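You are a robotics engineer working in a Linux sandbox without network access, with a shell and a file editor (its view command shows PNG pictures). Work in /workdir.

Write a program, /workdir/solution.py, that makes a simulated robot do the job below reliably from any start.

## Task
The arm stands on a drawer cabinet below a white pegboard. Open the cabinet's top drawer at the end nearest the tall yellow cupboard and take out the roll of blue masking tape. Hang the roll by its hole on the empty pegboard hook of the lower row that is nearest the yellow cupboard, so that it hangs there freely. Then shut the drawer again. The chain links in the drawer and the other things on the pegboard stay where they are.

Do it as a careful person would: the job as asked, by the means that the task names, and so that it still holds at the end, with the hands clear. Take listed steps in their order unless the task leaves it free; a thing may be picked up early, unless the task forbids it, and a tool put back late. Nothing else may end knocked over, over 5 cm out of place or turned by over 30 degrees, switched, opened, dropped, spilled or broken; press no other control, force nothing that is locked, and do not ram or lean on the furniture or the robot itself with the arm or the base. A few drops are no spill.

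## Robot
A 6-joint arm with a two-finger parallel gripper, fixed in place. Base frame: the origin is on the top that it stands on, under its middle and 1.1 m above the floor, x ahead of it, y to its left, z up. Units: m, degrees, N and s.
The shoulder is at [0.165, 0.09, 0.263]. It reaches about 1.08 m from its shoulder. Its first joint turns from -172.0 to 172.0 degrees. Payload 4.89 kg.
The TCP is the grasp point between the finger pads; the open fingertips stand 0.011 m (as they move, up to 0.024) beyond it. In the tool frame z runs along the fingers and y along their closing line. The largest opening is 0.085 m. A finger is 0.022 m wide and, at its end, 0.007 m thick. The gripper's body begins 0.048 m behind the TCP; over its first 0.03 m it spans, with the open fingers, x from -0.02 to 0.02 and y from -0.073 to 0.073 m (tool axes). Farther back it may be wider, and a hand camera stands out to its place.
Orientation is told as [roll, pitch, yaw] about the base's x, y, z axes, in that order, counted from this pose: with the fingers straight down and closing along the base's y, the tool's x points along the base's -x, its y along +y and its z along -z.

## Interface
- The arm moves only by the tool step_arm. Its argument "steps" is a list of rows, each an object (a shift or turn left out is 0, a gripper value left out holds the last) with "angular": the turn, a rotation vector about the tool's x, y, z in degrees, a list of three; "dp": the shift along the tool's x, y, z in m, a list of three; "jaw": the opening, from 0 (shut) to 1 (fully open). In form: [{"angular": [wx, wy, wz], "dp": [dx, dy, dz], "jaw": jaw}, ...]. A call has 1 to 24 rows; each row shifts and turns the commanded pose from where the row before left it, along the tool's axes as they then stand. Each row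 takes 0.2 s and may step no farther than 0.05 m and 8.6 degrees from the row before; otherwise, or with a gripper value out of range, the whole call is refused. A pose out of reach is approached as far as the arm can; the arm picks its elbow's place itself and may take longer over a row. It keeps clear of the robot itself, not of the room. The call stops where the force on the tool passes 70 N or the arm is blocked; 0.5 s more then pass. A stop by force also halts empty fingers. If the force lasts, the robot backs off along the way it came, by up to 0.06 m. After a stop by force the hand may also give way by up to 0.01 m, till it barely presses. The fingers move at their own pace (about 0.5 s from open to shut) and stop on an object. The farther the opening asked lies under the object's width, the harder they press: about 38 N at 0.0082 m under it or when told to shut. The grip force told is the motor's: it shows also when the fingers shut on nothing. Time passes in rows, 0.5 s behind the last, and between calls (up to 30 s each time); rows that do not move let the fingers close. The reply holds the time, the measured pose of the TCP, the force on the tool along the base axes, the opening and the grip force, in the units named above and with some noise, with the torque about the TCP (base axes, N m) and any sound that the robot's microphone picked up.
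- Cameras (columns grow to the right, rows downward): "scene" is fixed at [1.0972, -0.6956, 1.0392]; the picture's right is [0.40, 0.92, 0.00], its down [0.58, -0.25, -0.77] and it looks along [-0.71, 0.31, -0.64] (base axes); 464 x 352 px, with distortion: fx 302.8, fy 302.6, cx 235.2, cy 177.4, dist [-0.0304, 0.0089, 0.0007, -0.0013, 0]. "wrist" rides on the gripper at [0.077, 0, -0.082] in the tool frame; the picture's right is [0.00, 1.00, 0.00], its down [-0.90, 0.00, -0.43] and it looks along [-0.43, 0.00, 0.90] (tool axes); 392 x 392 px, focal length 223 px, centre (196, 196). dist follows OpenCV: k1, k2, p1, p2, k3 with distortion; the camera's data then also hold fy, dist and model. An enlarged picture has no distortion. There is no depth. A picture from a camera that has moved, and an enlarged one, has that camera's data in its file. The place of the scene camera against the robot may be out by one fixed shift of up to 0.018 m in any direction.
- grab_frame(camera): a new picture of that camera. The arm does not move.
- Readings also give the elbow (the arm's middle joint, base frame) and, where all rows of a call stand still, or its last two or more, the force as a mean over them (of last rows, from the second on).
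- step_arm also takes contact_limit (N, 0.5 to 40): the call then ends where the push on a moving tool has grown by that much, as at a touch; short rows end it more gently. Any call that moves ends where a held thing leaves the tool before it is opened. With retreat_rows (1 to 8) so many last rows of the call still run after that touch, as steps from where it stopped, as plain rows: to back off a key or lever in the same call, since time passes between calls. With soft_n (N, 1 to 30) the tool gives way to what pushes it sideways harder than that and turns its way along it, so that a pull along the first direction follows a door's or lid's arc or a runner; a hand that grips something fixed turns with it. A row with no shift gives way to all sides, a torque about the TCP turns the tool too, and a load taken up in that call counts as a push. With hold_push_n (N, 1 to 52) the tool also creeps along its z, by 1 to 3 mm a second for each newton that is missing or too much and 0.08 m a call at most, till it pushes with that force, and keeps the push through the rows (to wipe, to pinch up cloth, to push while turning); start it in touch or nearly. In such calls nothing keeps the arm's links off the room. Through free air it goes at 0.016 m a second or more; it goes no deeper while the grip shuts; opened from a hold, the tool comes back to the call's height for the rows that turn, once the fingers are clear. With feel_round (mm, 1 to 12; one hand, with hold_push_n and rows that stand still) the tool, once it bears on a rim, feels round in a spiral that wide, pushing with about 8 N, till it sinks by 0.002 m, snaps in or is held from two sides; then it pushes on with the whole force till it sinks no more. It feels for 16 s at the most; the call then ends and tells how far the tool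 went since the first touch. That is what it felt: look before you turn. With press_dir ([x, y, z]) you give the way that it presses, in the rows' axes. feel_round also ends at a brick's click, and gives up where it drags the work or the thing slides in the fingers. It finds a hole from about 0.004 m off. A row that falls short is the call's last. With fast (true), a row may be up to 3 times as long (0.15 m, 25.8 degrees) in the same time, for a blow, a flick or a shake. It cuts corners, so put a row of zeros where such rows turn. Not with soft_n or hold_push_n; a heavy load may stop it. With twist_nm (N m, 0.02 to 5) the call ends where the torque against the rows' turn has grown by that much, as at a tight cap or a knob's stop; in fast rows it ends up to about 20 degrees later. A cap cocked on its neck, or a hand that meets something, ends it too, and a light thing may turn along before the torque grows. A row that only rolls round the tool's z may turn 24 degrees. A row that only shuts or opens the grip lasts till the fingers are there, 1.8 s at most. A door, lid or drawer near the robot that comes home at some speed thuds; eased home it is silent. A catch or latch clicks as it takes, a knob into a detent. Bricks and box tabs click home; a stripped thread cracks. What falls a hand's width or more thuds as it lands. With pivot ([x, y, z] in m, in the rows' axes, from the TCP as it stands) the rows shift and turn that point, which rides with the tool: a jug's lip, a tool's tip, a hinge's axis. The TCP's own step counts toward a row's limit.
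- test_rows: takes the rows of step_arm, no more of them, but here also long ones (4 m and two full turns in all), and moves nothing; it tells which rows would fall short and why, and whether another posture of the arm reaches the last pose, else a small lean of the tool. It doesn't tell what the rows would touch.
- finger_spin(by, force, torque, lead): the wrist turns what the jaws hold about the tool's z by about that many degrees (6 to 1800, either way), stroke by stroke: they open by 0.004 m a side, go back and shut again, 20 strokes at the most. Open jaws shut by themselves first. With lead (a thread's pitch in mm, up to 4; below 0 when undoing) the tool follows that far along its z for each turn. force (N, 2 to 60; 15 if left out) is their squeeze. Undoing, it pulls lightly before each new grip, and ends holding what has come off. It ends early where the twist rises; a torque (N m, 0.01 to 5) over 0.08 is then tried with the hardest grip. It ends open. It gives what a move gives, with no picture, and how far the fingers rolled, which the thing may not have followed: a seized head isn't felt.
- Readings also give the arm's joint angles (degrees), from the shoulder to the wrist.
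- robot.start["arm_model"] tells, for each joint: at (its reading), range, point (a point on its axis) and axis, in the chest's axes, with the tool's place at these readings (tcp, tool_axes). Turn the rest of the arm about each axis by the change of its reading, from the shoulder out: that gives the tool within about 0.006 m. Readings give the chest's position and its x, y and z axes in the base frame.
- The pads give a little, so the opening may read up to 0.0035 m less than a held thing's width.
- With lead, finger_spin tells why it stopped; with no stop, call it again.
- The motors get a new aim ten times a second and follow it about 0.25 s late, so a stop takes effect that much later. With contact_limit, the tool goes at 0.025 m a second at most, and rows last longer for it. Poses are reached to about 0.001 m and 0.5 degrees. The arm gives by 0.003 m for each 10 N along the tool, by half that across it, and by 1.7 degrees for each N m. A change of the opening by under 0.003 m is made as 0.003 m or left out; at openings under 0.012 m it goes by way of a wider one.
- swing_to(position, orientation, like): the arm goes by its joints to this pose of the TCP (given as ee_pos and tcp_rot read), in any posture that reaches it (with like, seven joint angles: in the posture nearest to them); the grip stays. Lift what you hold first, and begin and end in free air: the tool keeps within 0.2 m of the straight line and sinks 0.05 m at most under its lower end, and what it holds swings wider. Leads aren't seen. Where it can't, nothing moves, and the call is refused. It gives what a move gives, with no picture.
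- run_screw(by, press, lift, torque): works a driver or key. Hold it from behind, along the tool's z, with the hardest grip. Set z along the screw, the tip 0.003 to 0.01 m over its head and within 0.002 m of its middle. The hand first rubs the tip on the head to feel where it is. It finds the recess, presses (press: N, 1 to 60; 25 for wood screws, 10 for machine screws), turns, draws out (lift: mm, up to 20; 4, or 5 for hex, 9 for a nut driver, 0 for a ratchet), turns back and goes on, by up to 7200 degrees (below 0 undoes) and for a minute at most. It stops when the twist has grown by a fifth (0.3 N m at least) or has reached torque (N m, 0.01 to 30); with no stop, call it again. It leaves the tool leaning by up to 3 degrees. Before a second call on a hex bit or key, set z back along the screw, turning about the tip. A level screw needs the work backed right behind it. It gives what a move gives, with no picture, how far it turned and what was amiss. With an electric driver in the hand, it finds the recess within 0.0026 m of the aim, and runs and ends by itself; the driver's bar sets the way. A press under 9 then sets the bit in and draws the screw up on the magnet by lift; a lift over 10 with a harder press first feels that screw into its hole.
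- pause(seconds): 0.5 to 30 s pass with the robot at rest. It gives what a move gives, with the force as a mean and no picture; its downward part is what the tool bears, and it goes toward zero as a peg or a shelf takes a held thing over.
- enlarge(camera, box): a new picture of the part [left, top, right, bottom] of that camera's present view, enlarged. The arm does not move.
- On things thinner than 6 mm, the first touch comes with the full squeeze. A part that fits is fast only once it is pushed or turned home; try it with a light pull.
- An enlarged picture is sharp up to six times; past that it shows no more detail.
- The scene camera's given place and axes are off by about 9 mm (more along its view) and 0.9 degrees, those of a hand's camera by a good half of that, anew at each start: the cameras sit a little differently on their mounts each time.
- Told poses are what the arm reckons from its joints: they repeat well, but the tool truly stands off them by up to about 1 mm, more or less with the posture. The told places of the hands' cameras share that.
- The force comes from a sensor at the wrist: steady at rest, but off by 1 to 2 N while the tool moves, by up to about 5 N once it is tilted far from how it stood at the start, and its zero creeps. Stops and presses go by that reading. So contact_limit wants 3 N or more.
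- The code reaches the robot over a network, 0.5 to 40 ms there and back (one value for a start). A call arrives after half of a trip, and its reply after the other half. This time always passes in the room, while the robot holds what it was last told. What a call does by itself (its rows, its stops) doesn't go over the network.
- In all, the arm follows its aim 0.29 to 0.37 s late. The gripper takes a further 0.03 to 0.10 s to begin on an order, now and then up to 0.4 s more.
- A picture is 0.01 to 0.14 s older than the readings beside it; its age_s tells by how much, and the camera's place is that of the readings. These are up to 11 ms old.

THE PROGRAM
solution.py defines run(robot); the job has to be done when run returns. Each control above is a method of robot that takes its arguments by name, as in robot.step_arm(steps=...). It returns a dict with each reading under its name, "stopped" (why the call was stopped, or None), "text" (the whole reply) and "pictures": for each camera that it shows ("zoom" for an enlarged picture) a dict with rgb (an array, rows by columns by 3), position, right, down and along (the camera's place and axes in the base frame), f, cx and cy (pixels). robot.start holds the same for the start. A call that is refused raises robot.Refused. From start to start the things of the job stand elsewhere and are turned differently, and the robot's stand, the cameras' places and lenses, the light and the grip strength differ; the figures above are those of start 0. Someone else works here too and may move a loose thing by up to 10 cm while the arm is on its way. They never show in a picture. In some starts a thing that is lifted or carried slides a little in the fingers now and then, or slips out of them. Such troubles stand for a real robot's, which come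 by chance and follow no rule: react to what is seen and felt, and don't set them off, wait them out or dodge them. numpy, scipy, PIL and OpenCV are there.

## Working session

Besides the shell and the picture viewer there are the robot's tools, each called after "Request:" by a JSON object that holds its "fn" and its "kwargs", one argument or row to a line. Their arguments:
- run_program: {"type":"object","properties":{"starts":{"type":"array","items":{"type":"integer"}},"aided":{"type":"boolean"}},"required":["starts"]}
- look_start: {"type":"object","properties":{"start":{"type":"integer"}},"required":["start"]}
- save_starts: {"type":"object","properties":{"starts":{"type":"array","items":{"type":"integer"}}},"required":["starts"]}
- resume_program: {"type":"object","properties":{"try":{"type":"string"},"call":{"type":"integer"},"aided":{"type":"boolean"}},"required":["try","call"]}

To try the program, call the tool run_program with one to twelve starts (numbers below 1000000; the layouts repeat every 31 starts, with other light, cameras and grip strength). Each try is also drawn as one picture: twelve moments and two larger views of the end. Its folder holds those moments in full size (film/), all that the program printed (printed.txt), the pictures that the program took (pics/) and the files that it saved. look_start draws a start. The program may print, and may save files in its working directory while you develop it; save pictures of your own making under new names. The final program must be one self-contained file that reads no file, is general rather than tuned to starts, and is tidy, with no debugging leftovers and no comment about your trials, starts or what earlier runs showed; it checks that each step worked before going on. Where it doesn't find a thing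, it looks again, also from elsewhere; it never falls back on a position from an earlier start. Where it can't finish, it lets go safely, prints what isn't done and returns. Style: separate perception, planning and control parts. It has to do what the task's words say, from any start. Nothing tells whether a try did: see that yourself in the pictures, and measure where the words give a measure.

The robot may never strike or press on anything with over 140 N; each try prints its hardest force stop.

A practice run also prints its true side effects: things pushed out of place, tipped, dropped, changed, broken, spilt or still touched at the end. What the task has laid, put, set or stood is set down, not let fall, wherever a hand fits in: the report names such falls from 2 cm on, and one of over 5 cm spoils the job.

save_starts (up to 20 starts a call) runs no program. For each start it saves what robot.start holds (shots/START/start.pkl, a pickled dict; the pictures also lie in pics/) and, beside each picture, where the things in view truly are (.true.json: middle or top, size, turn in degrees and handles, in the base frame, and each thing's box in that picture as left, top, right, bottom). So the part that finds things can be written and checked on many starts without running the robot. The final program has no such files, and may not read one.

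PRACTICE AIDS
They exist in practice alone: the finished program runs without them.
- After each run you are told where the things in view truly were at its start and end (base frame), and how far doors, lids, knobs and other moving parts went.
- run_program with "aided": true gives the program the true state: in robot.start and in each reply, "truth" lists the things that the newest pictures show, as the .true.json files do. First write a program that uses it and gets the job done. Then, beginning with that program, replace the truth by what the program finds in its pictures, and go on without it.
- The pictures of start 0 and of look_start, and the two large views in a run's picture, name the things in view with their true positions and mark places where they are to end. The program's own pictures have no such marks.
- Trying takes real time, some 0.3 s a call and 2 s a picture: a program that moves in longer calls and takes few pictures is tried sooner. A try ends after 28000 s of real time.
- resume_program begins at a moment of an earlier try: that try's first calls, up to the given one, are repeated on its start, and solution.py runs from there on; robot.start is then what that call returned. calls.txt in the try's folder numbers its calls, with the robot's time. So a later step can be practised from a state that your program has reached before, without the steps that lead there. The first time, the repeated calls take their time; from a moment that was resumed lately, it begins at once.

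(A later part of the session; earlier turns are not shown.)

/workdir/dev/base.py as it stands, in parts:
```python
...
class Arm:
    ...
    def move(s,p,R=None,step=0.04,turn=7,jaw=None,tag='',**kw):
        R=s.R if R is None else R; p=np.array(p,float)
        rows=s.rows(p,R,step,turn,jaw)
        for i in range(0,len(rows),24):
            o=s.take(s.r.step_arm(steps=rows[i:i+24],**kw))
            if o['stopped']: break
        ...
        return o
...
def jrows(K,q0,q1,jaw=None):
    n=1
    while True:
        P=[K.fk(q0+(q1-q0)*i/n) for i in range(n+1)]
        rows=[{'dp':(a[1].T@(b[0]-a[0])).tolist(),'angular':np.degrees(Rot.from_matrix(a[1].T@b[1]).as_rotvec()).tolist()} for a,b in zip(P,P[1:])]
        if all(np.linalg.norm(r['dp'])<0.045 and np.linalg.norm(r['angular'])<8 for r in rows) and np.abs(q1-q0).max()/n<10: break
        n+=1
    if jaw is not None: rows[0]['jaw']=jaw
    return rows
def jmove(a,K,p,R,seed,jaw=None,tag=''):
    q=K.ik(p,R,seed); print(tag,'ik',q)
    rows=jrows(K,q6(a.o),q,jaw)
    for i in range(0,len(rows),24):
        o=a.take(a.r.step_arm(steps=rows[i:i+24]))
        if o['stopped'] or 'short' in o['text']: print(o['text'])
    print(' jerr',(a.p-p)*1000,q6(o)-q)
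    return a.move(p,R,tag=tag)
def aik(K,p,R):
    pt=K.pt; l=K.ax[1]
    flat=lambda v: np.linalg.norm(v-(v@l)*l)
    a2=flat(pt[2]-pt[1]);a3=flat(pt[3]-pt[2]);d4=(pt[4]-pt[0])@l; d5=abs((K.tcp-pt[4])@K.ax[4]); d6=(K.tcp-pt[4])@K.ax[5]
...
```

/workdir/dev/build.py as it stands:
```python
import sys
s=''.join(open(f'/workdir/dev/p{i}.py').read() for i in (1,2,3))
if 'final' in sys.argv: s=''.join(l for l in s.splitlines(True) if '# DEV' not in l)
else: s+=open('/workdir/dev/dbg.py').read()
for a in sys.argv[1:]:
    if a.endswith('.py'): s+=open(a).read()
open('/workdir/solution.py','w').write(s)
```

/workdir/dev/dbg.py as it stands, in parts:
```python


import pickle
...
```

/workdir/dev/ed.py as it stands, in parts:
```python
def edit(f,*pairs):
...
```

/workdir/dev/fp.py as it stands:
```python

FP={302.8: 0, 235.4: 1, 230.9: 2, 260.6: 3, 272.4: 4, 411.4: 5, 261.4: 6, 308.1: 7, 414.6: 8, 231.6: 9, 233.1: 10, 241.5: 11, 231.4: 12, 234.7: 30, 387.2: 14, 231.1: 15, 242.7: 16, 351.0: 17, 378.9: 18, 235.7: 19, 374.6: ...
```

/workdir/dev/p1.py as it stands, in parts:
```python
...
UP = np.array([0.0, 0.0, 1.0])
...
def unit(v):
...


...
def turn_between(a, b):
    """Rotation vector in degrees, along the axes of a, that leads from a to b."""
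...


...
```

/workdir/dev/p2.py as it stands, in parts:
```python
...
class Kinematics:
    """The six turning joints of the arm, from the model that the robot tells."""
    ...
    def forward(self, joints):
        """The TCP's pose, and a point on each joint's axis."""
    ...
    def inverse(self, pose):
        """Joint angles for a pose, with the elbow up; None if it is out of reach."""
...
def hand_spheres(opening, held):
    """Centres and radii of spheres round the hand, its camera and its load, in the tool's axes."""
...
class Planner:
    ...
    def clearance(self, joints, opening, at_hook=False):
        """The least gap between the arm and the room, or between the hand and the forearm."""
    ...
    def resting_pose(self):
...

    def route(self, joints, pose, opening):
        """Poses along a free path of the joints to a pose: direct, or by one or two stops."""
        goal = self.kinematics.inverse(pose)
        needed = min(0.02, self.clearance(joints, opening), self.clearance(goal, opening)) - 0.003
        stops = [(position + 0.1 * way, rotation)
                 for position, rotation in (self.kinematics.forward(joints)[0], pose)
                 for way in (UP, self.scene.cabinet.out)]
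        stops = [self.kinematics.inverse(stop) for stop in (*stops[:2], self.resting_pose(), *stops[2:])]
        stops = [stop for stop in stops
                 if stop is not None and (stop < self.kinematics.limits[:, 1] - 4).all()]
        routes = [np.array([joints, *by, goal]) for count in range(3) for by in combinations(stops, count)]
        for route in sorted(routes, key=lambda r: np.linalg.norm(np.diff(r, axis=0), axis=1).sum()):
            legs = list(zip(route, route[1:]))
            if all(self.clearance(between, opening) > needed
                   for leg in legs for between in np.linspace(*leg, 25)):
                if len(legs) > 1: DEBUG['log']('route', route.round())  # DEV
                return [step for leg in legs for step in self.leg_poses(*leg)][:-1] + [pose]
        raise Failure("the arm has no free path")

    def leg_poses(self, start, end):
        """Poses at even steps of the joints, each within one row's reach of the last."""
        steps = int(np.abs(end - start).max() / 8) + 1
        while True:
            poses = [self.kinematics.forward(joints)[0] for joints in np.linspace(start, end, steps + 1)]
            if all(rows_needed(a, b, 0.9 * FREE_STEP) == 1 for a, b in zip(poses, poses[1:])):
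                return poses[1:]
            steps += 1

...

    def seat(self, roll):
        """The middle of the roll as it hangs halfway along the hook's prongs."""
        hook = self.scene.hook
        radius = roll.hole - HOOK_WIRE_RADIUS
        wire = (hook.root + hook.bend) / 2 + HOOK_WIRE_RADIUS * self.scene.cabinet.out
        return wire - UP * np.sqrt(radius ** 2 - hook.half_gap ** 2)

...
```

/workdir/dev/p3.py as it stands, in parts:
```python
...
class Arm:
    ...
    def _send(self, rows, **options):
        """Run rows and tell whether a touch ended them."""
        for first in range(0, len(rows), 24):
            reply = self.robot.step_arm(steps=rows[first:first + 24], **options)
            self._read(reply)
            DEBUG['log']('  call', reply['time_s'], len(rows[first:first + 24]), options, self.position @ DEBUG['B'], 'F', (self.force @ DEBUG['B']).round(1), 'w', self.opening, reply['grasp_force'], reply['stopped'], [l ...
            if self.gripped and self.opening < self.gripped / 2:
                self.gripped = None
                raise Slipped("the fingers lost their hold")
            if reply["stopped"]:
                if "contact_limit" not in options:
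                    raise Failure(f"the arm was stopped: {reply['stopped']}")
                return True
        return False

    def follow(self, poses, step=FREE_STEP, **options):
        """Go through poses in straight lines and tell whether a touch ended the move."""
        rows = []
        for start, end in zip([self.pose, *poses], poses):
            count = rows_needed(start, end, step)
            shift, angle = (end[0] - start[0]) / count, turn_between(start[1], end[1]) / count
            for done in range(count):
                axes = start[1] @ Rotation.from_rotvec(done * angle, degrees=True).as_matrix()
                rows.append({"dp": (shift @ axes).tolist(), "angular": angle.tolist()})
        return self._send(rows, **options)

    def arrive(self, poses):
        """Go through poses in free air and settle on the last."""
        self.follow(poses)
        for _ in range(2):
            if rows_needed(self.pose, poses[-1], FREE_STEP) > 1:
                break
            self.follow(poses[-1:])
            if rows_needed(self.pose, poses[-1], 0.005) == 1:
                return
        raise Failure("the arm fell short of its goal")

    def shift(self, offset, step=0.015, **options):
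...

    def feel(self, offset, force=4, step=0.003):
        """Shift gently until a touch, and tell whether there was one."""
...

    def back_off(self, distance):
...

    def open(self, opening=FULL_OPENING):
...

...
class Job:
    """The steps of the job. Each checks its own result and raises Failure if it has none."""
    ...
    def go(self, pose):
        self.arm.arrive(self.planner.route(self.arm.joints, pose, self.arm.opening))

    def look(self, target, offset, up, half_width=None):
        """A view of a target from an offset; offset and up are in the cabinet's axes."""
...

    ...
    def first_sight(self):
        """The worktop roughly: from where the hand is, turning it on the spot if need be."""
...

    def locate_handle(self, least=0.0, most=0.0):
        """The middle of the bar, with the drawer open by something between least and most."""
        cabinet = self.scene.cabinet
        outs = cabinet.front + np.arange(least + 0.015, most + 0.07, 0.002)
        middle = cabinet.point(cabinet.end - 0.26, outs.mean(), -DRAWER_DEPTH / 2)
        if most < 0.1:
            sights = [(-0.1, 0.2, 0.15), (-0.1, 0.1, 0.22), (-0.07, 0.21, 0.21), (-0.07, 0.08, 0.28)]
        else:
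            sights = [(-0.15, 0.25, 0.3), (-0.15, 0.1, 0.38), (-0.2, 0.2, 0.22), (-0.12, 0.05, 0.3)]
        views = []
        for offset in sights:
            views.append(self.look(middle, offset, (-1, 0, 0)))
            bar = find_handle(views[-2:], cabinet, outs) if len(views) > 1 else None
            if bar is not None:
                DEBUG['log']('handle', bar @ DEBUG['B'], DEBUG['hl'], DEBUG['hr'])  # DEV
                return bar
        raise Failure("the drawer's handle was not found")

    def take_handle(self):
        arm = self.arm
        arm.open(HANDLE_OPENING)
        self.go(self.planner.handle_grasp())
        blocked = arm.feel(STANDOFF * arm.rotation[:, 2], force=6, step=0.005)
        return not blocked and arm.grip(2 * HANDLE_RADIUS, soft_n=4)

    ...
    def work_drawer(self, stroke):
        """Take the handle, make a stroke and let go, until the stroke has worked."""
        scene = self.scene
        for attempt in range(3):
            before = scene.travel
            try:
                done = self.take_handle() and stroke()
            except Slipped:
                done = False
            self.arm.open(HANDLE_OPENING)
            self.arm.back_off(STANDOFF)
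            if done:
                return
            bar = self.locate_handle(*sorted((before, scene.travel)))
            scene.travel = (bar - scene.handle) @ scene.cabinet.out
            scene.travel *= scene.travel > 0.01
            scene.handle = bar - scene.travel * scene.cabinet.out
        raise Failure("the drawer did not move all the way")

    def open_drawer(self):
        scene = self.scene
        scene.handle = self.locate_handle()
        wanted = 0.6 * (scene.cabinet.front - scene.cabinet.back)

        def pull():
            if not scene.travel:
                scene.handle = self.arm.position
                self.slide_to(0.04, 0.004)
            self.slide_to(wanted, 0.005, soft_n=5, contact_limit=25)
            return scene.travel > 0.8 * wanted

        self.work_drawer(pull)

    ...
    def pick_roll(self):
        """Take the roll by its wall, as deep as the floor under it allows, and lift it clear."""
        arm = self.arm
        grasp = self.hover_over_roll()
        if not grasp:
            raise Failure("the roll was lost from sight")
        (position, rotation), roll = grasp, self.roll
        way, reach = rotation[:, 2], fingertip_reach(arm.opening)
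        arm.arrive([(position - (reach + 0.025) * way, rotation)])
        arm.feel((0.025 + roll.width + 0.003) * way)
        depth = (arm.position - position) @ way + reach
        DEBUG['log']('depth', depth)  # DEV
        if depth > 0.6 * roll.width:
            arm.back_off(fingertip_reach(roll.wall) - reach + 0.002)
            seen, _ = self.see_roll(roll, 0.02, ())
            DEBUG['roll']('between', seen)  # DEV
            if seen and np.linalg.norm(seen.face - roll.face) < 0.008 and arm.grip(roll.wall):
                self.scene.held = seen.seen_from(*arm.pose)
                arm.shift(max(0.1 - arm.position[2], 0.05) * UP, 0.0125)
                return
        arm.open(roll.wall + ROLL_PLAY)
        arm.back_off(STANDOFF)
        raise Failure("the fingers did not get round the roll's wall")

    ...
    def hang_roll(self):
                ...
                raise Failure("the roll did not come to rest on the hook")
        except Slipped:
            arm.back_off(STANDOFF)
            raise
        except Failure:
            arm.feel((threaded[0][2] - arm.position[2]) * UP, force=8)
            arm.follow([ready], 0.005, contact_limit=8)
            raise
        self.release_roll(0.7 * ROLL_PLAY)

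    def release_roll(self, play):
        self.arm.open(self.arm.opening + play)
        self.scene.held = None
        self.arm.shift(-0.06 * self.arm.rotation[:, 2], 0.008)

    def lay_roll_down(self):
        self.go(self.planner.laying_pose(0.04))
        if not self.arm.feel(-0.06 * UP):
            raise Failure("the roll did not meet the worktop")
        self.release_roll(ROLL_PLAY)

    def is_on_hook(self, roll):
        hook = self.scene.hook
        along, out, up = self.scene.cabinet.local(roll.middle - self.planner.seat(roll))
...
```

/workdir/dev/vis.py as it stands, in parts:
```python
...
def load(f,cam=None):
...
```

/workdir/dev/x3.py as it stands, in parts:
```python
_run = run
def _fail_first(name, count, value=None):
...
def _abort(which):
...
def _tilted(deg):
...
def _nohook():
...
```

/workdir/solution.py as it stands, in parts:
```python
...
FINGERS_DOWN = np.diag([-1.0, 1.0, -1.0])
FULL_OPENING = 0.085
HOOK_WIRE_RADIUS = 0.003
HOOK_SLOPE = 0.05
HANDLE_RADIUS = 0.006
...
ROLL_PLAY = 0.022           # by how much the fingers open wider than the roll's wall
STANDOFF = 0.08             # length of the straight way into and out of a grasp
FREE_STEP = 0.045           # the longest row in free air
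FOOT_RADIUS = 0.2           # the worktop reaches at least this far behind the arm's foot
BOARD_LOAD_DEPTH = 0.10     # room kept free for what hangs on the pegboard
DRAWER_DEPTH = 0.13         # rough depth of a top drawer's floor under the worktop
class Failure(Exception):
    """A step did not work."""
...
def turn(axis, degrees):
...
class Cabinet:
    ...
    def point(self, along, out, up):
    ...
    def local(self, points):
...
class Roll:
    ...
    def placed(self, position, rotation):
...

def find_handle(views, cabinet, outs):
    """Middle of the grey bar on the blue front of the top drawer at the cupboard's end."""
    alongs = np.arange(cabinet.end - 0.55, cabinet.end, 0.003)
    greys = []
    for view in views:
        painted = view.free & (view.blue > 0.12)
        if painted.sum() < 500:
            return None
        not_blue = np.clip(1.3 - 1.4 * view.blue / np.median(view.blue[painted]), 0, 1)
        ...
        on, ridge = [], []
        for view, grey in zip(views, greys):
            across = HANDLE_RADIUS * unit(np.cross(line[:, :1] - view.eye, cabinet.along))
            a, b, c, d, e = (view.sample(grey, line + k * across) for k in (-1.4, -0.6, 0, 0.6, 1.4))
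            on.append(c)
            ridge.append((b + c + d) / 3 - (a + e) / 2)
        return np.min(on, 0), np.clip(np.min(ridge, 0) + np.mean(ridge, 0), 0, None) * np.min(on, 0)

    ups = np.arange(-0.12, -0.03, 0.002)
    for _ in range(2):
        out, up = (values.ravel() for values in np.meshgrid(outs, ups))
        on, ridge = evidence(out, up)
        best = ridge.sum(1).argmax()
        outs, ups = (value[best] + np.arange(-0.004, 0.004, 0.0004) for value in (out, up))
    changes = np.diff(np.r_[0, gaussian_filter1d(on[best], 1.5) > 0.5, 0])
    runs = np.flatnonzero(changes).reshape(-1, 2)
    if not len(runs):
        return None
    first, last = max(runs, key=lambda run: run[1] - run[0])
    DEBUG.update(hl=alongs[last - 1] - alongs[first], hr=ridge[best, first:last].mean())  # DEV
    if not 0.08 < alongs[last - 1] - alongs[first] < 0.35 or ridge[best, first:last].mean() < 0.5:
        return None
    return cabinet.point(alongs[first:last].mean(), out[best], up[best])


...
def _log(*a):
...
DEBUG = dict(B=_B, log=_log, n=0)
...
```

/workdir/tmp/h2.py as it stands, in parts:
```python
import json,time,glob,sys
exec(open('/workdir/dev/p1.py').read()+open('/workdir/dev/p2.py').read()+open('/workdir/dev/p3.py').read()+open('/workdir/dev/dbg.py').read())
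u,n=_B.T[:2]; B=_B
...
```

```bash
cd /workdir && echo == 0; grep -A30 '^depth' runs/012_start0/log.txt | cut -c1-200 | grep -v view | head -16; echo == 5;  grep -A70 -m1 '^handle' runs/012_start5/log.txt | cut -c1-190 | grep -v "view\|choose look"; echo == 11; grep -A50 '^depth' runs/012_start11/log.txt | cut -c1-330 | grep -v view
```

```text
== 0
depth 0.024307998593208414
  call 92.1 1 {} [ 0.6107  0.2753 -0.1066] F [ 0.6  0.  -0.7] w 0.0405 0.1 None []
roll between (array([ 0.6106,  0.322 , -0.1216]), np.float64(-0.1091), array([0.    , 0.0015, 1.    ]), array([0.0412, 0.0556, 0.025 ])) [([65, 55], [65, 58])]
  call 93.6 3 {} [ 0.6106  0.2754 -0.1064] F [-0.  -0.3  0. ] w 0.0197 38.0 None []
  call 97.7 17 {} [0.6097 0.2753 0.0992] F [ 0.3  0.1 -1.2] w 0.0197 38.2 None []
  call 99.2 4 {} [0.6102 0.2152 0.099 ] F [ 0.6  0.  -1.2] w 0.0197 37.7 None []
  call 102.1 12 {} [ 0.6108  0.2152 -0.0455] F [ 0.6  0.5 -0.9] w 0.0197 37.9 stopped in row 12: the force on the tool passed its limit at 70 N (the readings are from after the stop); the commanded po
choose lay the roll down -0.97 [-65.  33. 110. 142.  90. -35.] 0.033
route [[-41.  47. 108. 155.  90.   4.]
 [-41.  35. 108. 144.  90.   4.]
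 [-65.  33. 110. 142.  90. -35.]]
  call 104.8 10 {} [ 0.6229 -0.0262  0.0676] F [ 0.4  0.2 -1.1] w 0.019 37.9 None []
  call 105.7 1 {} [ 0.6235 -0.0255  0.0674] F [ 0.4  0.3 -1.2] w 0.019 37.4 None []
  call 109.5 21 {'contact_limit': 4} [ 0.624  -0.025   0.0272] F [1.1 0.1 0.5] w 0.019 37.6 stopped in row 17: the force on the tool changed by as much as was asked; the commanded pose now lies on the
  call 110.6 1 {} [ 0.6239 -0.025   0.0271] F [ 0.5  0.4 -0.3] w 0.0415 0.0 None []
  call 112.9 8 {} [ 0.6235 -0.0253  0.0868] F [ 0.6  0.5 -0.6] w 0.0415 0.0 None []
== 5
handle [ 0.6585  0.1953 -0.0592] 0.20100000000000018 1.2771705
  call 46.6 1 {} [0.6342 0.2672 0.0759] F [ 0.4  0.8 -1.3] w 0.036 0.0 None []
choose take the handle 0.0 [-29.  50.  90. 131. 119.  18.] 0.037
  call 47.7 2 {} [0.6579 0.2352 0.0097] F [ 0.6  0.9 -1.5] w 0.036 0.1 None []
  call 48.6 1 {} [0.659  0.2357 0.0104] F [ 0.6  0.6 -1.9] w 0.036 0.1 None []
  call 52.7 17 {'contact_limit': 6} [ 0.659   0.1957 -0.0588] F [ 0.4  1.1 -1.8] w 0.036 0.1 None []
  call 54.2 3 {'soft_n': 4} [ 0.6589  0.195  -0.0582] F [-1.2 -1.6  0.7] w 0.0116 32.7 None []
  call 56.9 10 {} [ 0.659   0.2348 -0.0581] F [-1.3 -3.4  3. ] w 0.0116 32.6 None []
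travel 0.03973902773294375
  call 62.1 23 {'soft_n': 5, 'contact_limit': 25} [ 0.659   0.3434 -0.0583] F [ 1.9 -3.5 -0.9] w 0.0116 32.8 None []
travel 0.14842125662101568
  call 63.6 1 {} [ 0.659   0.3434 -0.0583] F [ 0.7  0.1 -2.1] w 0.036 0.1 None []
  call 65.5 6 {} [0.6587 0.3854 0.0107] F [ 0.6  0.6 -2.3] w 0.036 0.0 None []
  call 67.4 6 {} [0.5816 0.4808 0.1666] F [ 0.7  1.  -3. ] w 0.036 0.0 None []
  call 68.3 1 {} [0.5815 0.4807 0.1668] F [ 1.   1.  -2.8] w 0.036 0.0 None []
  call 69.6 1 {} [0.5818 0.4811 0.1667] F [ 0.8  1.2 -2.8] w 0.0852 0.1 None []
  call 71.1 4 {} [0.5812 0.365  0.2285] F [ 0.4  1.  -0.6] w 0.0852 0.1 None []
  call 72.0 1 {} [0.5814 0.365  0.2296] F [ 0.6  1.3 -0.6] w 0.0852 0.1 None []
  call 74.2 5 {} [0.5498 0.4402 0.1031] F [ 0.4  0.4 -3.6] w 0.0852 0.1 None []
  call 75.1 1 {} [0.5498 0.4394 0.102 ] F [ 0.6  0.8 -3.7] w 0.0852 0.1 None []
handle [ 0.7003  0.311  -0.1016] 0.24900000000000022 0.53320813
  call 76.8 1 {} [0.5498 0.4396 0.1021] F [ 0.6  0.6 -3.5] w 0.0364 0.1 None []
choose take the handle 0.0 [-22.  63.  68. 118. 117.  26.] 0.036
  call 78.7 6 {} [ 0.7005  0.3507 -0.0319] F [ 0.6  1.1 -1.9] w 0.0364 0.1 None []
  call 79.6 1 {} [ 0.7007  0.3519 -0.032 ] F [ 0.6  0.9 -1.6] w 0.0364 0.1 None []
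  call 82.1 16 {'contact_limit': 6} [ 0.701   0.3335 -0.064 ] F [ 0.6  0.6 -2.2] w 0.0364 0.1 stopped in row 10: the force on the tool changed by as much as was asked; the commanded pose now
  call 84.0 6 {} [0.7004 0.3737 0.0057] F [ 0.5  0.6 -2.4] w 0.0364 0.0 None []
  call 86.1 7 {} [0.5804 0.5125 0.1665] F [ 0.6  0.9 -2.7] w 0.0364 0.1 None []
  call 87.0 1 {} [0.5817 0.5124 0.167 ] F [ 0.6  1.2 -3. ] w 0.0364 0.0 None []
  call 88.3 1 {} [0.5822 0.5127 0.1672] F [ 0.6  1.3 -2.8] w 0.0852 0.0 None []
  call 90.0 5 {} [0.5816 0.397  0.2291] F [ 0.9  0.9 -0.6] w 0.0852 0.0 None []
  call 90.9 1 {} [0.5815 0.397  0.229 ] F [ 0.8  0.6 -0.2] w 0.0852 0.1 None []
handle [ 0.6628  0.2968 -0.1208] 0.16800000000000015 0.9003744
  call 92.7 1 {} [0.5816 0.397  0.229 ] F [ 1.1  0.6 -0.4] w 0.0364 0.0 None []
choose take the handle 0.0 [-22.  61.  76. 125. 117.  27.] 0.036
  call 95.0 8 {} [ 0.6626  0.3367 -0.0511] F [ 0.6  0.9 -1.9] w 0.0364 0.0 None []
  call 95.9 1 {} [ 0.6627  0.3376 -0.0513] F [ 0.9  0.8 -1.5] w 0.0364 0.0 None []
  call 97.6 17 {'contact_limit': 6} [ 0.6632  0.329  -0.0658] F [ 0.8  0.9 -2.2] w 0.0364 0.0 stopped in row 6: the force on the tool changed by as much as was asked; the commanded pose now 
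  call 99.5 6 {} [0.6627 0.3688 0.0033] F [ 0.5  0.4 -2.5] w 0.0364 0.0 None []
  call 101.6 7 {} [0.5816 0.4986 0.1676] F [ 0.8  0.9 -2.7] w 0.0364 0.0 None []
  call 102.5 1 {} [0.5819 0.4992 0.1663] F [ 0.6  1.3 -2.6] w 0.0364 0.1 None []
  call 103.8 1 {} [0.5819 0.4992 0.1662] F [ 0.6  1.  -2.6] w 0.0852 0.0 None []
  call 105.5 5 {} [0.5813 0.3822 0.2288] F [ 0.2  0.8 -0.7] w 0.0852 0.0 None []
  call 106.4 1 {} [0.5815 0.3834 0.23  ] F [ 0.1  0.8 -0.7] w 0.0852 0.1 None []
handle [ 0.6643  0.2923 -0.1212] 0.17100000000000015 0.8838024
  call 108.8 8 {} [0.6222 0.1111 0.3007] F [-0.1  0.1 -0.1] w 0.0852 0.0 None []
  call 109.7 1 {} [0.6223 0.111  0.3007] F [ 0.2  0.5 -0.1] w 0.0852 0.1 None []
== 11
depth 0.022390073015786303
  call 89.5 1 {} [ 0.6592  0.2722 -0.1048] F [0.  0.  0.8] w 0.0399 0.0 None []
roll between (array([ 0.6609,  0.3186, -0.1219]), np.float64(-0.1094), array([-0.0028,  0.0032,  1.    ]), array([0.0414, 0.0554, 0.025 ])) [([63, 48], [63, 52])]
  call 91.0 3 {} [ 0.6592  0.2723 -0.1046] F [ 0.4 -0.1  1.4] w 0.0195 25.9 None []
  call 95.0 17 {} [0.6592 0.2712 0.1   ] F [-0.1 -0.7 -1.1] w 0.0195 25.2 None []
roll held (array([0.6638, 0.3175, 0.0827]), np.float64(0.0952), array([-0.0003,  0.0022,  1.    ]), array([0.0414, 0.0554, 0.025 ])) [([52, 40], [53, 47])]
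   in hand [-0.0032  0.0464  0.005 ] [-0.2383 -0.013  -0.9711]
choose hang the roll 4.93 [ -64.   53.   24.  116.  161. -166.] 0.019
choose hang the roll 2.45 [ -56.   42.   35.  100.  156. -152.] 0.022
  call 100.4 23 {} [ 0.811  -0.2016  0.6055] F [ 0.2 -0.5 -1.8] w 0.0195 25.5 None []
  call 101.2 1 {} [ 0.8098 -0.1992  0.6074] F [ 0.3 -0.3 -2. ] w 0.0195 25.2 None []
roll held (array([ 0.7719, -0.2251,  0.6271]), np.float64(0.6293), array([-0.1023,  0.9795,  0.1734]), array([0.0414, 0.0554, 0.025 ])) [([52, 47], [53, 47])]
   in hand [-0.0035  0.0465  0.0056] [-0.2416 -0.0214 -0.9701]
  call 106.7 24 {'contact_limit': 4} [ 0.8128 -0.317   0.6054] F [ 0.1  0.  -2.1] w 0.0195 26.0 None []
  call 107.7 2 {'contact_limit': 4} [ 0.8132 -0.3268  0.6054] F [ 0.8  0.3 -1.8] w 0.0195 25.7 None []
roll held (array([ 0.7727, -0.3457,  0.6275]), np.float64(0.6281), array([-0.0065,  0.999 ,  0.0448]), array([0.0414, 0.0554, 0.025 ])) [([49, 45], [52, 46])]
   in hand [-0.0033  0.0465  0.005 ] [-0.2435 -0.0223 -0.9697]
  call 108.7 2 {'contact_limit': 4} [ 0.8094 -0.3248  0.6051] F [ 1.  -1.1 -1.6] w 0.0195 26.1 None []
  call 114.1 24 {'contact_limit': 3} [ 0.8086 -0.3248  0.5639] F [-0.5 -0.5 -0.9] w 0.0195 25.6 stopped in row 24: the force on the tool changed by as much as was asked; the commanded pose now lies on the row's line, as far along as the tool got []
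borne True [-0.0018  0.0043 -0.0404] -0.0007829204652091137
roll held (array([ 0.7685, -0.344 ,  0.5863]), np.float64(0.5868), array([-0.0068,  0.999 ,  0.0436]), array([0.0414, 0.0554, 0.025 ])) [([47, 44], [54, 47])]
   in hand [-0.0029  0.0464  0.0053] [-0.2446 -0.0211 -0.9694]
  call 115.1 1 {} [ 0.8086 -0.3248  0.5638] F [-0.6 -0.4 -0.7] w 0.0351 0.0 None []
  call 117.3 8 {} [ 0.8159 -0.2676  0.5793] F [-0.2  0.1 -1.1] w 0.0351 0.0 None []
choose look from 0.0 [-65.  20.  89. 192. 127.  99.] 0.042
  call 118.6 24 {} [ 0.8144 -0.2679  0.5773] F [ 0.2  0.1 -1.3] w 0.0351 0.0 None ["out of reach, approached as far as the arm can: row 3 (row 3: the arm would meet the robot's body; short by 0.001 m and 7.0 degrees)"]
  call 119.4 19 {} [ 0.8143 -0.2679  0.5774] F [-0.1  0.1 -1.3] w 0.0351 0.0 None ["out of reach, approached as far as the arm can: row 1 (row 1: the arm would meet the robot's body; short by 0.003 m and 7.0 degrees)"]
  call 120.2 21 {} [ 0.8143 -0.2679  0.5774] F [-0.1  0.2 -1.3] w 0.0351 0.1 None ["out of reach, approached as far as the arm can: row 1 (row 1: the arm would meet the robot's body; short by 0.018 m and 6.0 degrees)"]
```

```bash
cd /workdir && cat > dev/x4.py <<'E'

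import re
def run(robot):
    job = Job(robot); arm = job.arm; K = job.planner.kinematics
    job.scene.cabinet = job.first_sight()
    c = job.scene.cabinet
    arm.shift(max(0.01, c.front - 0.12 - arm.position @ c.out) * c.out, 0.025)
    q = np.array([-20, 20, 80, 150, 120, 0.])
    job.go(K.forward(q)[0])
    def rows(poses):
        return [{"dp": ((b[0] - a[0]) @ a[1]).tolist(), "angular": turn_between(a[1], b[1]).tolist()} for a, b in zip([arm.pose, *poses], poses)]
    first = True; out = []
    for opening in (0.085, 0.02):
      arm.open(opening)
      for q4 in (100, 150, 200):
        line = []
        for q6 in range(-165, 166, 30):
            g = q.copy(); g[3] = q4; g[5] = q6
            qs = list(np.linspace(q, g, 5)[1:])
            for q5 in np.arange(122.5, 170.1, 2.5):
                h = g.copy(); h[4] = q5; qs.append(h)
            r = robot.test_rows(steps=rows([K.forward(x)[0] for x in qs]))
            m = re.search(r'rows? (\d+)', r['text'])
            if first or (q6 == 15 and q4 == 100): print({k: v for k, v in r.items() if k != 'pictures'}); first = False
            line.append(qs[int(m.group(1)) - 1][4] if m else 999); out.append((opening, q4, q6, line[-1], r['text']))
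        print(opening, q4, np.array(line))
    pickle.dump(out, open('lim.pkl', 'wb'))
    print(robot.test_rows(steps=[{"dp": [0, 0, 0.01]}]))
E
python3 dev/build.py dev/x4.py
```

```text
(no output)
```

Request:
{"fn": "run_program", "kwargs": {
  "starts": [0],
  "aided": true
}}

```text
start 0: the program ran to its end; ended at 8 s after 78 calls; force stops 0; side effects: none; picture: runs/013_start0/film.png
truly, at the start (base frame, m): sixth left heavy drawer middle [0.437, -0.426, -0.099], slid to 0.0 (shut 0.0, open 0.35); bottom left tool board hook top [0.266, -0.75, 0.622], turned 135.0 degrees
truly, at the end (base frame, m): sixth left heavy drawer middle [0.437, -0.426, -0.099], slid to 0.0 (shut 0.0, open 0.35); bottom left tool board hook top [0.266, -0.75, 0.622], turned 135.0 degrees
truly, parts that move: sixth left heavy drawer slides from 0 (shut) to 350 (open) mm: 0 at the start, 0 to 0 on the way, 0 at the end
{'stopped': None, 'text': 'every row is in reach', 'every row is in reach': '', 'truth': [{'name': 'sixth left heavy drawer', 'centre': [0.437, -0.426, -0.099], 'handles': [[0.569, -0.294, -0.06]], 'moves': 'slides', 'axis': [0.71, 0.71, 0.0], 'now': 0.0, 'shut_open': [0.0, 0.35]}, {'name': 'bottom left tool board hook', 'top': [0.266, -0.75, 0.622], 'size': [0.006, 0.025], 'yaw': 135.0}]}
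{'stopped': None, 'text': 'every row is in reach', 'every row is in reach': '', 'truth': [{'name': 'sixth left heavy drawer', 'centre': [0.437, -0.426, -0.099], 'handles': [[0.569, -0.294, -0.06]], 'moves': 'slides', 'axis': [0.71, 0.71, 0.0], 'now': 0.0, 'shut_open': [0.0, 0.35]}, {'name': 'bottom left tool board hook', 'top': [0.266, -0.75, 0.622], 'size': [0.006, 0.025], 'yaw': 135.0}]}
0.085 100 [999. 150. 150. 160. 999. 999. 999. 150. 150. 160. 999. 999.]
0.085 150 [999.  147.5 147.5 160.  999.  999.  999.  147.5 147.5 160.  999.  999. ]
0.085 200 [170.  152.5 152.5 162.5 999.  999.  170.  152.5 152.5 162.5 999.  999. ]
{'stopped': None, 'text': 'every row is in reach', 'every row is in reach': '', 'truth': [{'name': 'sixth left heavy drawer', 'centre': [0.437, -0.426, -0.099], 'handles': [[0.569, -0.294, -0.06]], 'moves': 'slides', 'axis': [0.71, 0.71, 0.0], 'now': 0.0, 'shut_open': [0.0, 0.35]}, {'name': 'bottom left tool board hook', 'top': [0.266, -0.75, 0.622], 'size': [0.006, 0.025], 'yaw': 135.0}]}
0.02 100 [999.  162.5 160.  167.5 999.  999.  999.  162.5 160.  167.5 999.  999. ]
0.02 150 [999.  999.  160.  167.5 999.  999.  999.  999.  160.  167.5 999.  999. ]
0.02 200 [999.  167.5 167.5 999.  999.  999.  999.  167.5 167.5 999.  999.  999. ]
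{'stopped': None, 'text': 'every row is in reach', 'every row is in reach': '', 'truth': [{'name': 'sixth left heavy drawer', 'centre': [0.437, -0.426, -0.099], 'handles': [[0.569, -0.294, -0.06]], 'moves': 'slides', 'axis': [0.71, 0.71, 0.0], 'now': 0.0, 'shut_open': [0.0, 0.35]}, {'name': 'bottom left tool board hook', 'top': [0.266, -0.75, 0.622], 'size': [0.006, 0.025], 'yaw': 135.0}], 'pictures': {}}
```

```bash
cd /workdir && cat > tmp/t8.py <<'E'
exec(open('tmp/h2.py').read())
st=pickle.load(open('shots/0/start.pkl','rb')); K=Kinematics(st)
D=pickle.load(open('runs/013_start0/lim.pkl','rb'))
print([d[4] for d in D if d[3]<999][0])
q=np.array([-20, 20, 80, 150, 120, 0.])
_,P=K.forward(q); ax=np.cross(UP,[np.cos(np.radians(-20)),np.sin(np.radians(-20)),0])
print((P-P[0])@ax)
def own(g,op):
    (p,R),P=K.forward(g); h,r=hand_spheres(op,None); h=p+h@R.T
    f=np.linspace(P[2],P[3],14); return np.linalg.norm(h[:,None]-f,axis=2).min(1)-r-.03
for op,q4,q6,l,_ in D:
    g=q.copy(); g[3:]=q4,min(l,170),q6
    (p,R),P=K.forward(g)
    if l<999: print(op,q4,q6,l,own(g,op).min().round(3),own(g,op).argmin(),(P[3]-p)@R, (P[3]-.05*ax-p)@R)
E
python3 tmp/t8.py
```

```text
would fall short: row 16, 17, 18, 19, 20, 21, 22, 23, 24 (row 16: the arm would meet the robot's body; short by 0.013 m and 3.0 degrees; no clear posture reaches the last pose from here; it does with the tool turned by [9.0, -5.0, 10.0] degrees about the base axes)
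[0.    0.138 0.007 0.007 0.134 0.084]
0.085 100 -135 150.0 0.044 1 [-0.0259  0.1156 -0.1322] [-0.0082  0.1333 -0.0889]
0.085 100 -105 150.0 0.044 1 [ 0.0354  0.113  -0.1322] [ 0.0596  0.1195 -0.0889]
0.085 100 -75 160.0 0.027 2 [ 0.0678  0.0853 -0.1228] [ 0.0843  0.0809 -0.0758]
0.085 100 45 150.0 0.044 1 [ 0.0257 -0.1156 -0.1322] [ 0.008  -0.1333 -0.0889]
0.085 100 75 150.0 0.044 1 [-0.0356 -0.113  -0.1322] [-0.0597 -0.1195 -0.0889]
0.085 100 105 160.0 0.035 1 [-0.068  -0.0853 -0.1228] [-0.0845 -0.0809 -0.0758]
0.085 150 -135 147.5 0.046 1 [-0.0225  0.119  -0.1351] [-0.0035  0.138  -0.0929]
0.085 150 -105 147.5 0.046 1 [ 0.04    0.1143 -0.1351] [ 0.0659  0.1212 -0.0929]
0.085 150 -75 160.0 0.027 2 [ 0.0678  0.0853 -0.1228] [ 0.0843  0.0809 -0.0758]
0.085 150 45 147.5 0.046 1 [ 0.0224 -0.119  -0.1351] [ 0.0034 -0.138  -0.0929]
0.085 150 75 147.5 0.046 1 [-0.0402 -0.1143 -0.1351] [-0.0661 -0.1212 -0.0929]
0.085 150 105 160.0 0.035 1 [-0.068  -0.0853 -0.1228] [-0.0845 -0.0809 -0.0758]
0.085 200 -165 170.0 0.029 0 [-0.091   0.0472 -0.1171] [-0.0887  0.0556 -0.0679]
0.085 200 -135 152.5 0.041 1 [-0.0293  0.1122 -0.1295] [-0.013   0.1285 -0.0852]
0.085 200 -105 152.5 0.041 1 [ 0.0307  0.1118 -0.1295] [ 0.053   0.1178 -0.0852]
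0.085 200 -75 162.5 0.013 2 [ 0.0627  0.0867 -0.121 ] [ 0.0773  0.0828 -0.0734]
0.085 200 15 170.0 -0.009 2 [ 0.0908 -0.0472 -0.1171] [ 0.0885 -0.0556 -0.0679]
0.085 200 45 152.5 0.041 1 [ 0.0291 -0.1122 -0.1295] [ 0.0128 -0.1285 -0.0852]
0.085 200 75 152.5 0.041 1 [-0.0309 -0.1118 -0.1295] [-0.0532 -0.1178 -0.0852]
0.085 200 105 162.5 0.034 1 [-0.0629 -0.0867 -0.121 ] [-0.0774 -0.0828 -0.0734]
0.02 100 -135 162.5 0.032 8 [-0.0438  0.0978 -0.121 ] [-0.0331  0.1084 -0.0734]
0.02 100 -105 160.0 0.031 8 [ 0.016   0.1079 -0.1228] [ 0.0326  0.1123 -0.0758]
0.02 100 -75 167.5 0.03 0 [ 0.0524  0.0895 -0.1182] [ 0.0629  0.0867 -0.0694]
0.02 100 45 162.5 0.032 5 [ 0.0436 -0.0978 -0.121 ] [ 0.033  -0.1084 -0.0734]
0.02 100 75 160.0 0.031 5 [-0.0162 -0.1079 -0.1228] [-0.0327 -0.1123 -0.0758]
0.02 100 105 167.5 0.03 0 [-0.0526 -0.0895 -0.1182] [-0.063  -0.0867 -0.0694]
0.02 150 -105 160.0 0.031 8 [ 0.016   0.1079 -0.1228] [ 0.0326  0.1123 -0.0758]
0.02 150 -75 167.5 0.03 0 [ 0.0524  0.0895 -0.1182] [ 0.0629  0.0867 -0.0694]
0.02 150 75 160.0 0.031 5 [-0.0162 -0.1079 -0.1228] [-0.0327 -0.1123 -0.0758]
0.02 150 105 167.5 0.03 0 [-0.0526 -0.0895 -0.1182] [-0.063  -0.0867 -0.0694]
0.02 200 -135 167.5 0.03 8 [-0.0513  0.0902 -0.1182] [-0.0437  0.0978 -0.0694]
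0.02 200 -105 167.5 0.023 8 [ 0.0006  0.1037 -0.1182] [ 0.0111  0.1065 -0.0694]
0.02 200 45 167.5 0.03 5 [ 0.0512 -0.0902 -0.1182] [ 0.0435 -0.0978 -0.0694]
0.02 200 75 167.5 0.023 5 [-0.0008 -0.1037 -0.1182] [-0.0113 -0.1065 -0.0694]
```

```bash
cd /workdir && cat > tmp/t8.py <<'E'
exec(open('tmp/h2.py').read())
import re
st=pickle.load(open('shots/0/start.pkl','rb')); K=Kinematics(st)
D=pickle.load(open('runs/013_start0/lim.pkl','rb'))
q=np.array([-20, 20, 80, 150, 120, 0.])
def gap(g,op):
    (p,R),P=K.forward(g); h=P[3]+.05*unit(P[3]-P[4])
    k=p+np.array([(0,s*(.012+op/3),-.06) for s in (-1,1)])@R.T
    return np.linalg.norm(k-h,axis=1).min()
for op in (.085,.02):
  for q6 in range(15,166,30):
    l=min(d[3] for d in D if d[0]==op and d[2]==q6); g=q.copy(); g[4:]=min(l,170),q6; g2=g.copy(); g2[4]-=2.5
    print(op,q6,l,round(gap(g,op),4),round(gap(g2,op),4))
for d in sorted(glob.glob('runs/01[012]_*')):
    l=[l for l in open(d+'/log.txt') if l.startswith('choose hang')][:2]
    if l:
        gs=[np.array([float(x) for x in re.search(r'\[(.*)\]',x).group(1).split()]) for x in l]
        print(d,gs[0],round(gap(gs[0],.035),4),gs[1][3:],round(gap(gs[1],.035),4))
E
python3 tmp/t8.py
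```

```text
0.085 15 170.0 0.0902 0.09
0.085 45 147.5 0.1031 0.1088
0.085 75 147.5 0.1095 0.1159
0.085 105 160.0 0.0951 0.1011
0.085 135 999 0.0933 0.0984
0.085 165 999 0.1111 0.1109
0.02 15 999 0.0963 0.0977
0.02 45 162.5 0.0965 0.1002
0.02 75 160.0 0.1004 0.1051
0.02 105 167.5 0.0932 0.0971
0.02 135 999 0.0977 0.1015
0.02 165 999 0.106 0.1073
runs/010_start100 [-69.  57.  35. 182. 155. 104.] 0.1137 [192. 155. 104.] 0.1137
runs/010_start101 [-66.  55.  39. 183. 157. 120.] 0.1152 [191. 156. 120.] 0.1175
runs/010_start102 [-67.  45.  56. 190. 155. 120.] 0.1197 [196. 155. 120.] 0.1197
runs/010_start103 [-69.  58.  34. 181. 156. 105.] 0.1118 [190. 156. 105.] 0.1118
runs/010_start104 [-66.  54.  39. 183. 156. 121.] 0.1179 [191. 155. 121.] 0.1201
runs/010_start106 [-69.  58.  34. 182. 156. 104.] 0.1115 [192. 156. 104.] 0.1115
runs/010_start107 [-66.  55.  41. 189. 157. 101.] 0.1083 [193. 156. 104.] 0.1115
runs/010_start108 [-67.  45.  56. 191. 155. 120.] 0.1197 [197. 155. 120.] 0.1197
runs/010_start109 [-69.  57.  35. 182. 156. 104.] 0.1115 [191. 155. 104.] 0.1137
runs/010_start110 [-66.  54.  42. 189. 157. 101.] 0.1083 [193. 156. 104.] 0.1115
runs/010_start111 [-67.  46.  55. 190. 155. 121.] 0.1201 [196. 155. 121.] 0.1201
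runs/011_start100 [-69.  58.  34. 182. 156. 104.] 0.1115 [191. 155. 104.] 0.1137
runs/011_start105 [-67.  45.  56. 191. 155. 121.] 0.1201 [197. 154. 121.] 0.1224
runs/011_start200 [-66.  54.  42. 189. 156. 101.] 0.1104 [194. 155. 104.] 0.1137
runs/011_start201 [-67.  43.  60. 193. 155. 105.] 0.114 [198. 154. 105.] 0.1163
runs/011_start202 [-69.  57.  34. 182. 156. 104.] 0.1115 [191. 156. 104.] 0.1115
runs/011_start203 [-66.  54.  40. 183. 156. 120.] 0.1175 [191. 155. 120.] 0.1197
runs/011_start204 [-67.  45.  56. 191. 155. 118.] 0.1189 [197. 155. 118.] 0.1189
runs/011_start205 [-69.  57.  34. 181. 156. 104.] 0.1115 [191. 156. 104.] 0.1115
runs/011_start206 [-65.  54.  40. 184. 156. 120.] 0.1175 [192. 155. 120.] 0.1197
runs/011_start207 [-67.  47.  55. 200. 156.  98.] 0.1094 [214. 154.  91.] 0.1117
runs/011_start208 [-69.  57.  35. 181. 156. 105.] 0.1118 [191. 156. 105.] 0.1118
runs/011_start209 [-66.  54.  43. 189. 156. 102.] 0.1108 [193. 155. 105.] 0.114
runs/012_start1 [-69.  59.  33. 189. 154.  98.] 0.1139 [201. 156.  94.] 0.1082
runs/012_start10 [-70.  61.  31. 200. 144. 124.] 0.1476 [208. 152. 118.] 0.1258
runs/012_start11 [ -64.   53.   24.  116.  161. -166.] 0.1016 [ 100.  156. -152.] 0.1046
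runs/012_start2 [-66.  55.  39. 187. 155. 117.] 0.1185 [195. 155. 117.] 0.1185
runs/012_start3 [-67.  46.  55. 191. 155. 120.] 0.1197 [197. 155. 120.] 0.1197
runs/012_start4 [-69.  57.  34. 180. 157. 105.] 0.1096 [189. 156. 105.] 0.1118
runs/012_start6 [-67.  46.  56. 191. 155. 119.] 0.1193 [197. 155. 119.] 0.1193
runs/012_start7 [-69.  57.  35. 182. 156. 105.] 0.1118 [191. 156. 105.] 0.1118
runs/012_start8 [-65.  54.  39. 183. 156. 119.] 0.1171 [191. 156. 119.] 0.1171
runs/012_start9 [-67.  46.  57. 195. 156.  95.] 0.1085 [197. 156.  98.] 0.1094
```

```bash
cd /workdir && grep -l "out of reach" runs/*/log.txt; cat dev/ed.py; python3 - <<'E'
exec(open('dev/ed.py').read())
edit('p1','def find_handle(views, cabinet, outs):','def find_handle(views, cabinet, outs, ups):',
 '    ups = np.arange(-0.12, -0.03, 0.002)\n    for _ in range(2):','    for _ in range(2):')
s=open('dev/p2.py').read()
a=s.index('    def route(self'); b=s.index('    def leg_poses')
s=s[:a]+'''    def routes(self, joints, pose, opening):
        """Free paths of the joints to a pose, as lists of poses: direct, or by one or two stops."""
        goal = self.kinematics.inverse(pose)
        if goal is None:
            return
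        needed = min(0.02, self.clearance(joints, opening), self.clearance(goal, opening)) - 0.003
        stops = [*self.stops_near(joints), self.kinematics.inverse(self.resting_pose()),
                 *self.stops_near(goal)]
        stops = [stop for stop in stops
                 if stop is not None and (stop < self.kinematics.limits[:, 1] - 4).all()]
        routes = [np.array([joints, *by, goal]) for count in range(3) for by in combinations(stops, count)]
        for route in sorted(routes, key=lambda r: np.linalg.norm(np.diff(r, axis=0), axis=1).sum()):
            legs = list(zip(route, route[1:]))
            if all(self.clearance(between, opening) > needed
                   for leg in legs for between in np.linspace(*leg, 25)):
                if len(legs) > 1: DEBUG['log']('route', route.round())  # DEV
                yield [step for leg in legs for step in self.leg_poses(*leg)][:-1] + [pose]

    def stops_near(self, joints):
        """Postures with the hand higher, farther out, or less folded back toward the forearm."""
        position, rotation = self.kinematics.forward(joints)[0]
        stops = [self.kinematics.inverse((position + 0.1 * way, rotation))
                 for way in (UP, self.scene.cabinet.out)]
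        if joints[4] > EASY_WRIST_FOLD:
            stops.append(np.r_[joints[:4], EASY_WRIST_FOLD, joints[5]])
        return stops

'''+s[b:]
s=s.replace('''    def seat(self, roll):''','''    def lifting_path(self, pose):
        """Poses that take the held roll up, and first out from under the worktop if it is there."""
        (position, rotation), cabinet = pose, self.scene.cabinet
        roll = self.scene.held.placed(position, rotation)
        _, out, up = cabinet.local(roll.middle)
        overhang = cabinet.front + roll.outer + 0.02 - out
        height = max(0.1 - position[2], 0.05)
        shifts = [(0, 0.02), (overhang, 0.02), (overhang, height)] if up < 0 < overhang else [(0, height)]
        return [(position + cabinet.point(0, *shift), rotation) for shift in shifts]

    def seat(self, roll):''')
open('dev/p2.py','w').write(s)
edit('p1','FOOT_RADIUS = 0.2 ','EASY_WRIST_FOLD = 135       # degrees of the fifth joint up to which the hand can roll freely\nFOOT_RADIUS = 0.2 ')
s=open('dev/p3.py').read()
a=s.index('    def locate_handle'); b=s.index('    def take_handle')
s=s[:a]+'''    def locate_handle(self, travels):
        """The middle of the bar, looked for where it is with the drawer open by about each travel."""
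        cabinet = self.scene.cabinet
        for travel in travels:
            if travel:
                _, out, up = cabinet.local(self.scene.handle)
                outs = out + np.arange(max(travel - 0.05, -0.01), travel + 0.05, 0.002)
                ups = up + np.arange(-0.008, 0.008, 0.002)
            else:
                outs = cabinet.front + np.arange(0.015, 0.07, 0.002)
                ups = np.arange(0.01 - DRAWER_DEPTH, -0.03, 0.002)
            middle = cabinet.point(cabinet.end - 0.26, outs.mean(), -DRAWER_DEPTH / 2)
            views = []
            for offset in ((-0.1, 0.2, 0.15), (-0.1, 0.1, 0.22), (-0.07, 0.19, 0.22), (-0.07, 0.22, 0.12)):
                views.append(self.look(middle, offset, (-1, 0, 0)))
                bar = find_handle(views[-2:], cabinet, outs, ups) if len(views) > 1 else None
                if len(views) > 1: DEBUG['log']('handle', None if bar is None else bar @ DEBUG['B'], DEBUG.get('hl'), DEBUG.get('hr'))  # DEV
                if bar is not None:
                    return bar
        raise Failure("the drawer's handle was not found")

'''+s[b:]
open('dev/p3.py','w').write(s)
edit('p3',
'''            bar = self.locate_handle(*sorted((before, scene.travel)))
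''','''            places = 1 + round(abs(scene.travel - before) / 0.06)
            bar = self.locate_handle(np.linspace(scene.travel, before, places))
''',
'scene.handle = self.locate_handle()','scene.handle = self.locate_handle([0])',
'''            if reply["stopped"]:
''','''            if "out of reach" in reply["text"]:
                raise Failure("the arm fell short of its goal")
            if reply["stopped"]:
''',
'''    def follow(self, poses, step=FREE_STEP, **options):
        """Go through poses in straight lines and tell whether a touch ended the move."""
        rows = []
''','''    def _rows(self, poses, step):
        rows = []
''',
'''        return self._send(rows, **options)

''','''        return rows

    def can_follow(self, poses):
        """Whether the robot finds a path in reach and clear of itself."""
        samples = poses[::-1][::1 + len(poses) // MAX_ROWS][::-1]
        return "fall short" not in self.robot.test_rows(steps=self._rows(samples, np.inf))["text"]

    def follow(self, poses, step=FREE_STEP, **options):
        """Go through poses in straight lines and tell whether a touch ended the move."""
        return self._send(self._rows(poses, step), **options)

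''',
'''        for first in range(0, len(rows), 24):
            reply = self.robot.step_arm(steps=rows[first:first + 24], **options)''','''        for first in range(0, len(rows), MAX_ROWS):
            reply = self.robot.step_arm(steps=rows[first:first + MAX_ROWS], **options)''',
'''        self.arm.arrive(self.planner.route(self.arm.joints, pose, self.arm.opening))
''','''        for route in self.planner.routes(self.arm.joints, pose, self.arm.opening):
            if self.arm.can_follow(route):
                self.arm.arrive(route)
                return
            DEBUG['log']('REJECTED')  # DEV
        raise Failure("the arm has no free path")
''',
'''                arm.shift(max(0.1 - arm.position[2], 0.05) * UP, 0.0125)
''','''                arm.follow(self.planner.lifting_path(arm.pose), 0.0125)
''',
'''        except Slipped:
            arm.back_off(STANDOFF)
            raise
        except Failure:
            arm.feel((threaded[0][2] - arm.position[2]) * UP, force=8)
            arm.follow([ready], 0.005, contact_limit=8)
            raise
        self.release_roll(0.7 * ROLL_PLAY)

    def release_roll(self, play):
        self.arm.open(self.arm.opening + play)
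        self.scene.held = None
        self.arm.shift(-0.06 * self.arm.rotation[:, 2], 0.008)
''','''            self.release_roll(0.7 * ROLL_PLAY)
        finally:
            self.leave_hook(threaded, ready)

    def leave_hook(self, threaded, ready):
        """Draw the hand back from the board, first lifting the roll if it is still held."""
        arm = self.arm
        if arm.gripped:
            arm.feel((threaded[0][2] - arm.position[2]) * UP, force=8)
        arm.follow([(np.r_[ready[0][:2], arm.position[2]], ready[1])], 0.005, contact_limit=8)

    def release_roll(self, play):
        self.arm.open(self.arm.opening + play)
        self.scene.held = None
''',
'''        self.release_roll(ROLL_PLAY)
''','''        self.release_roll(ROLL_PLAY)
        self.arm.back_off(STANDOFF)
''')
edit('p1','FULL_OPENING = 0.085\n','FULL_OPENING = 0.085\nMAX_ROWS = 24\n','ridge[best, first:last].mean() < 0.5:','ridge[best, first:last].mean() < 0.6:')
E
cat >> dev/x3.py <<'E'

def _place(dn):
    mr = Job.move_roll
    def move_roll(self):
        for _ in range(3):
            try:
                self.pick_roll(); break
            except Failure as e: print('exp', e); self.scene.held = None
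        a = self.arm; c = self.scene.cabinet
        m = self.scene.held.placed(*a.pose).middle + dn * c.out
        R = turn(UP, -120) @ a.rotation
        self.go((m - R @ self.scene.held.middle, R))
        a.feel(-0.23 * UP, force=3, step=0.005)
        self.release_roll(0.012); a.shift(0.2 * UP)
        _log('DISPLACED')
        mr(self)
    Job.move_roll = move_roll
def _wrong_handle():
    f = Job.locate_handle; left = [1]
    def g(self, t):
        r = f(self, t)
        if left[0]:
            left[0] = 0; return r + 0.04 * self.scene.cabinet.out
        return r
    Job.locate_handle = g
def run(robot):
    s = FP[round(float(robot.start['pictures']['scene']['f']), 3)]
    X = {0: "_place(-0.1)", 1: "_place(-0.06)", 2: "_place(-0.11)", 3: "_abort('open');_abort('shut')",
         4: "_abort('open');_abort('shut');_wrong_handle()", 5: "_abort('open');_abort('shut')", 6: "_tilted(-8)",
         7: "_tilted(-14)", 8: "_fail_first('find_handle',2);_nohook()",
         9: "_tilted(-14)", 10: "_tilted(-6)", 11: "_tilted(-14)"}
    print('EXP', X[s % 12]); exec(X[s % 12], globals())
    _run(robot)
E
python3 dev/build.py dev/fp.py dev/x3.py && python3 -m py_compile solution.py
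```

```text
runs/012_start11/log.txt
def edit(f,*pairs):
    f=f'/workdir/dev/{f}.py'; s=open(f).read()
    for a,b in zip(pairs[::2],pairs[1::2]):
        assert s.count(a)==1,(a,s.count(a)); s=s.replace(a,b)
    open(f,'w').write(s)
```

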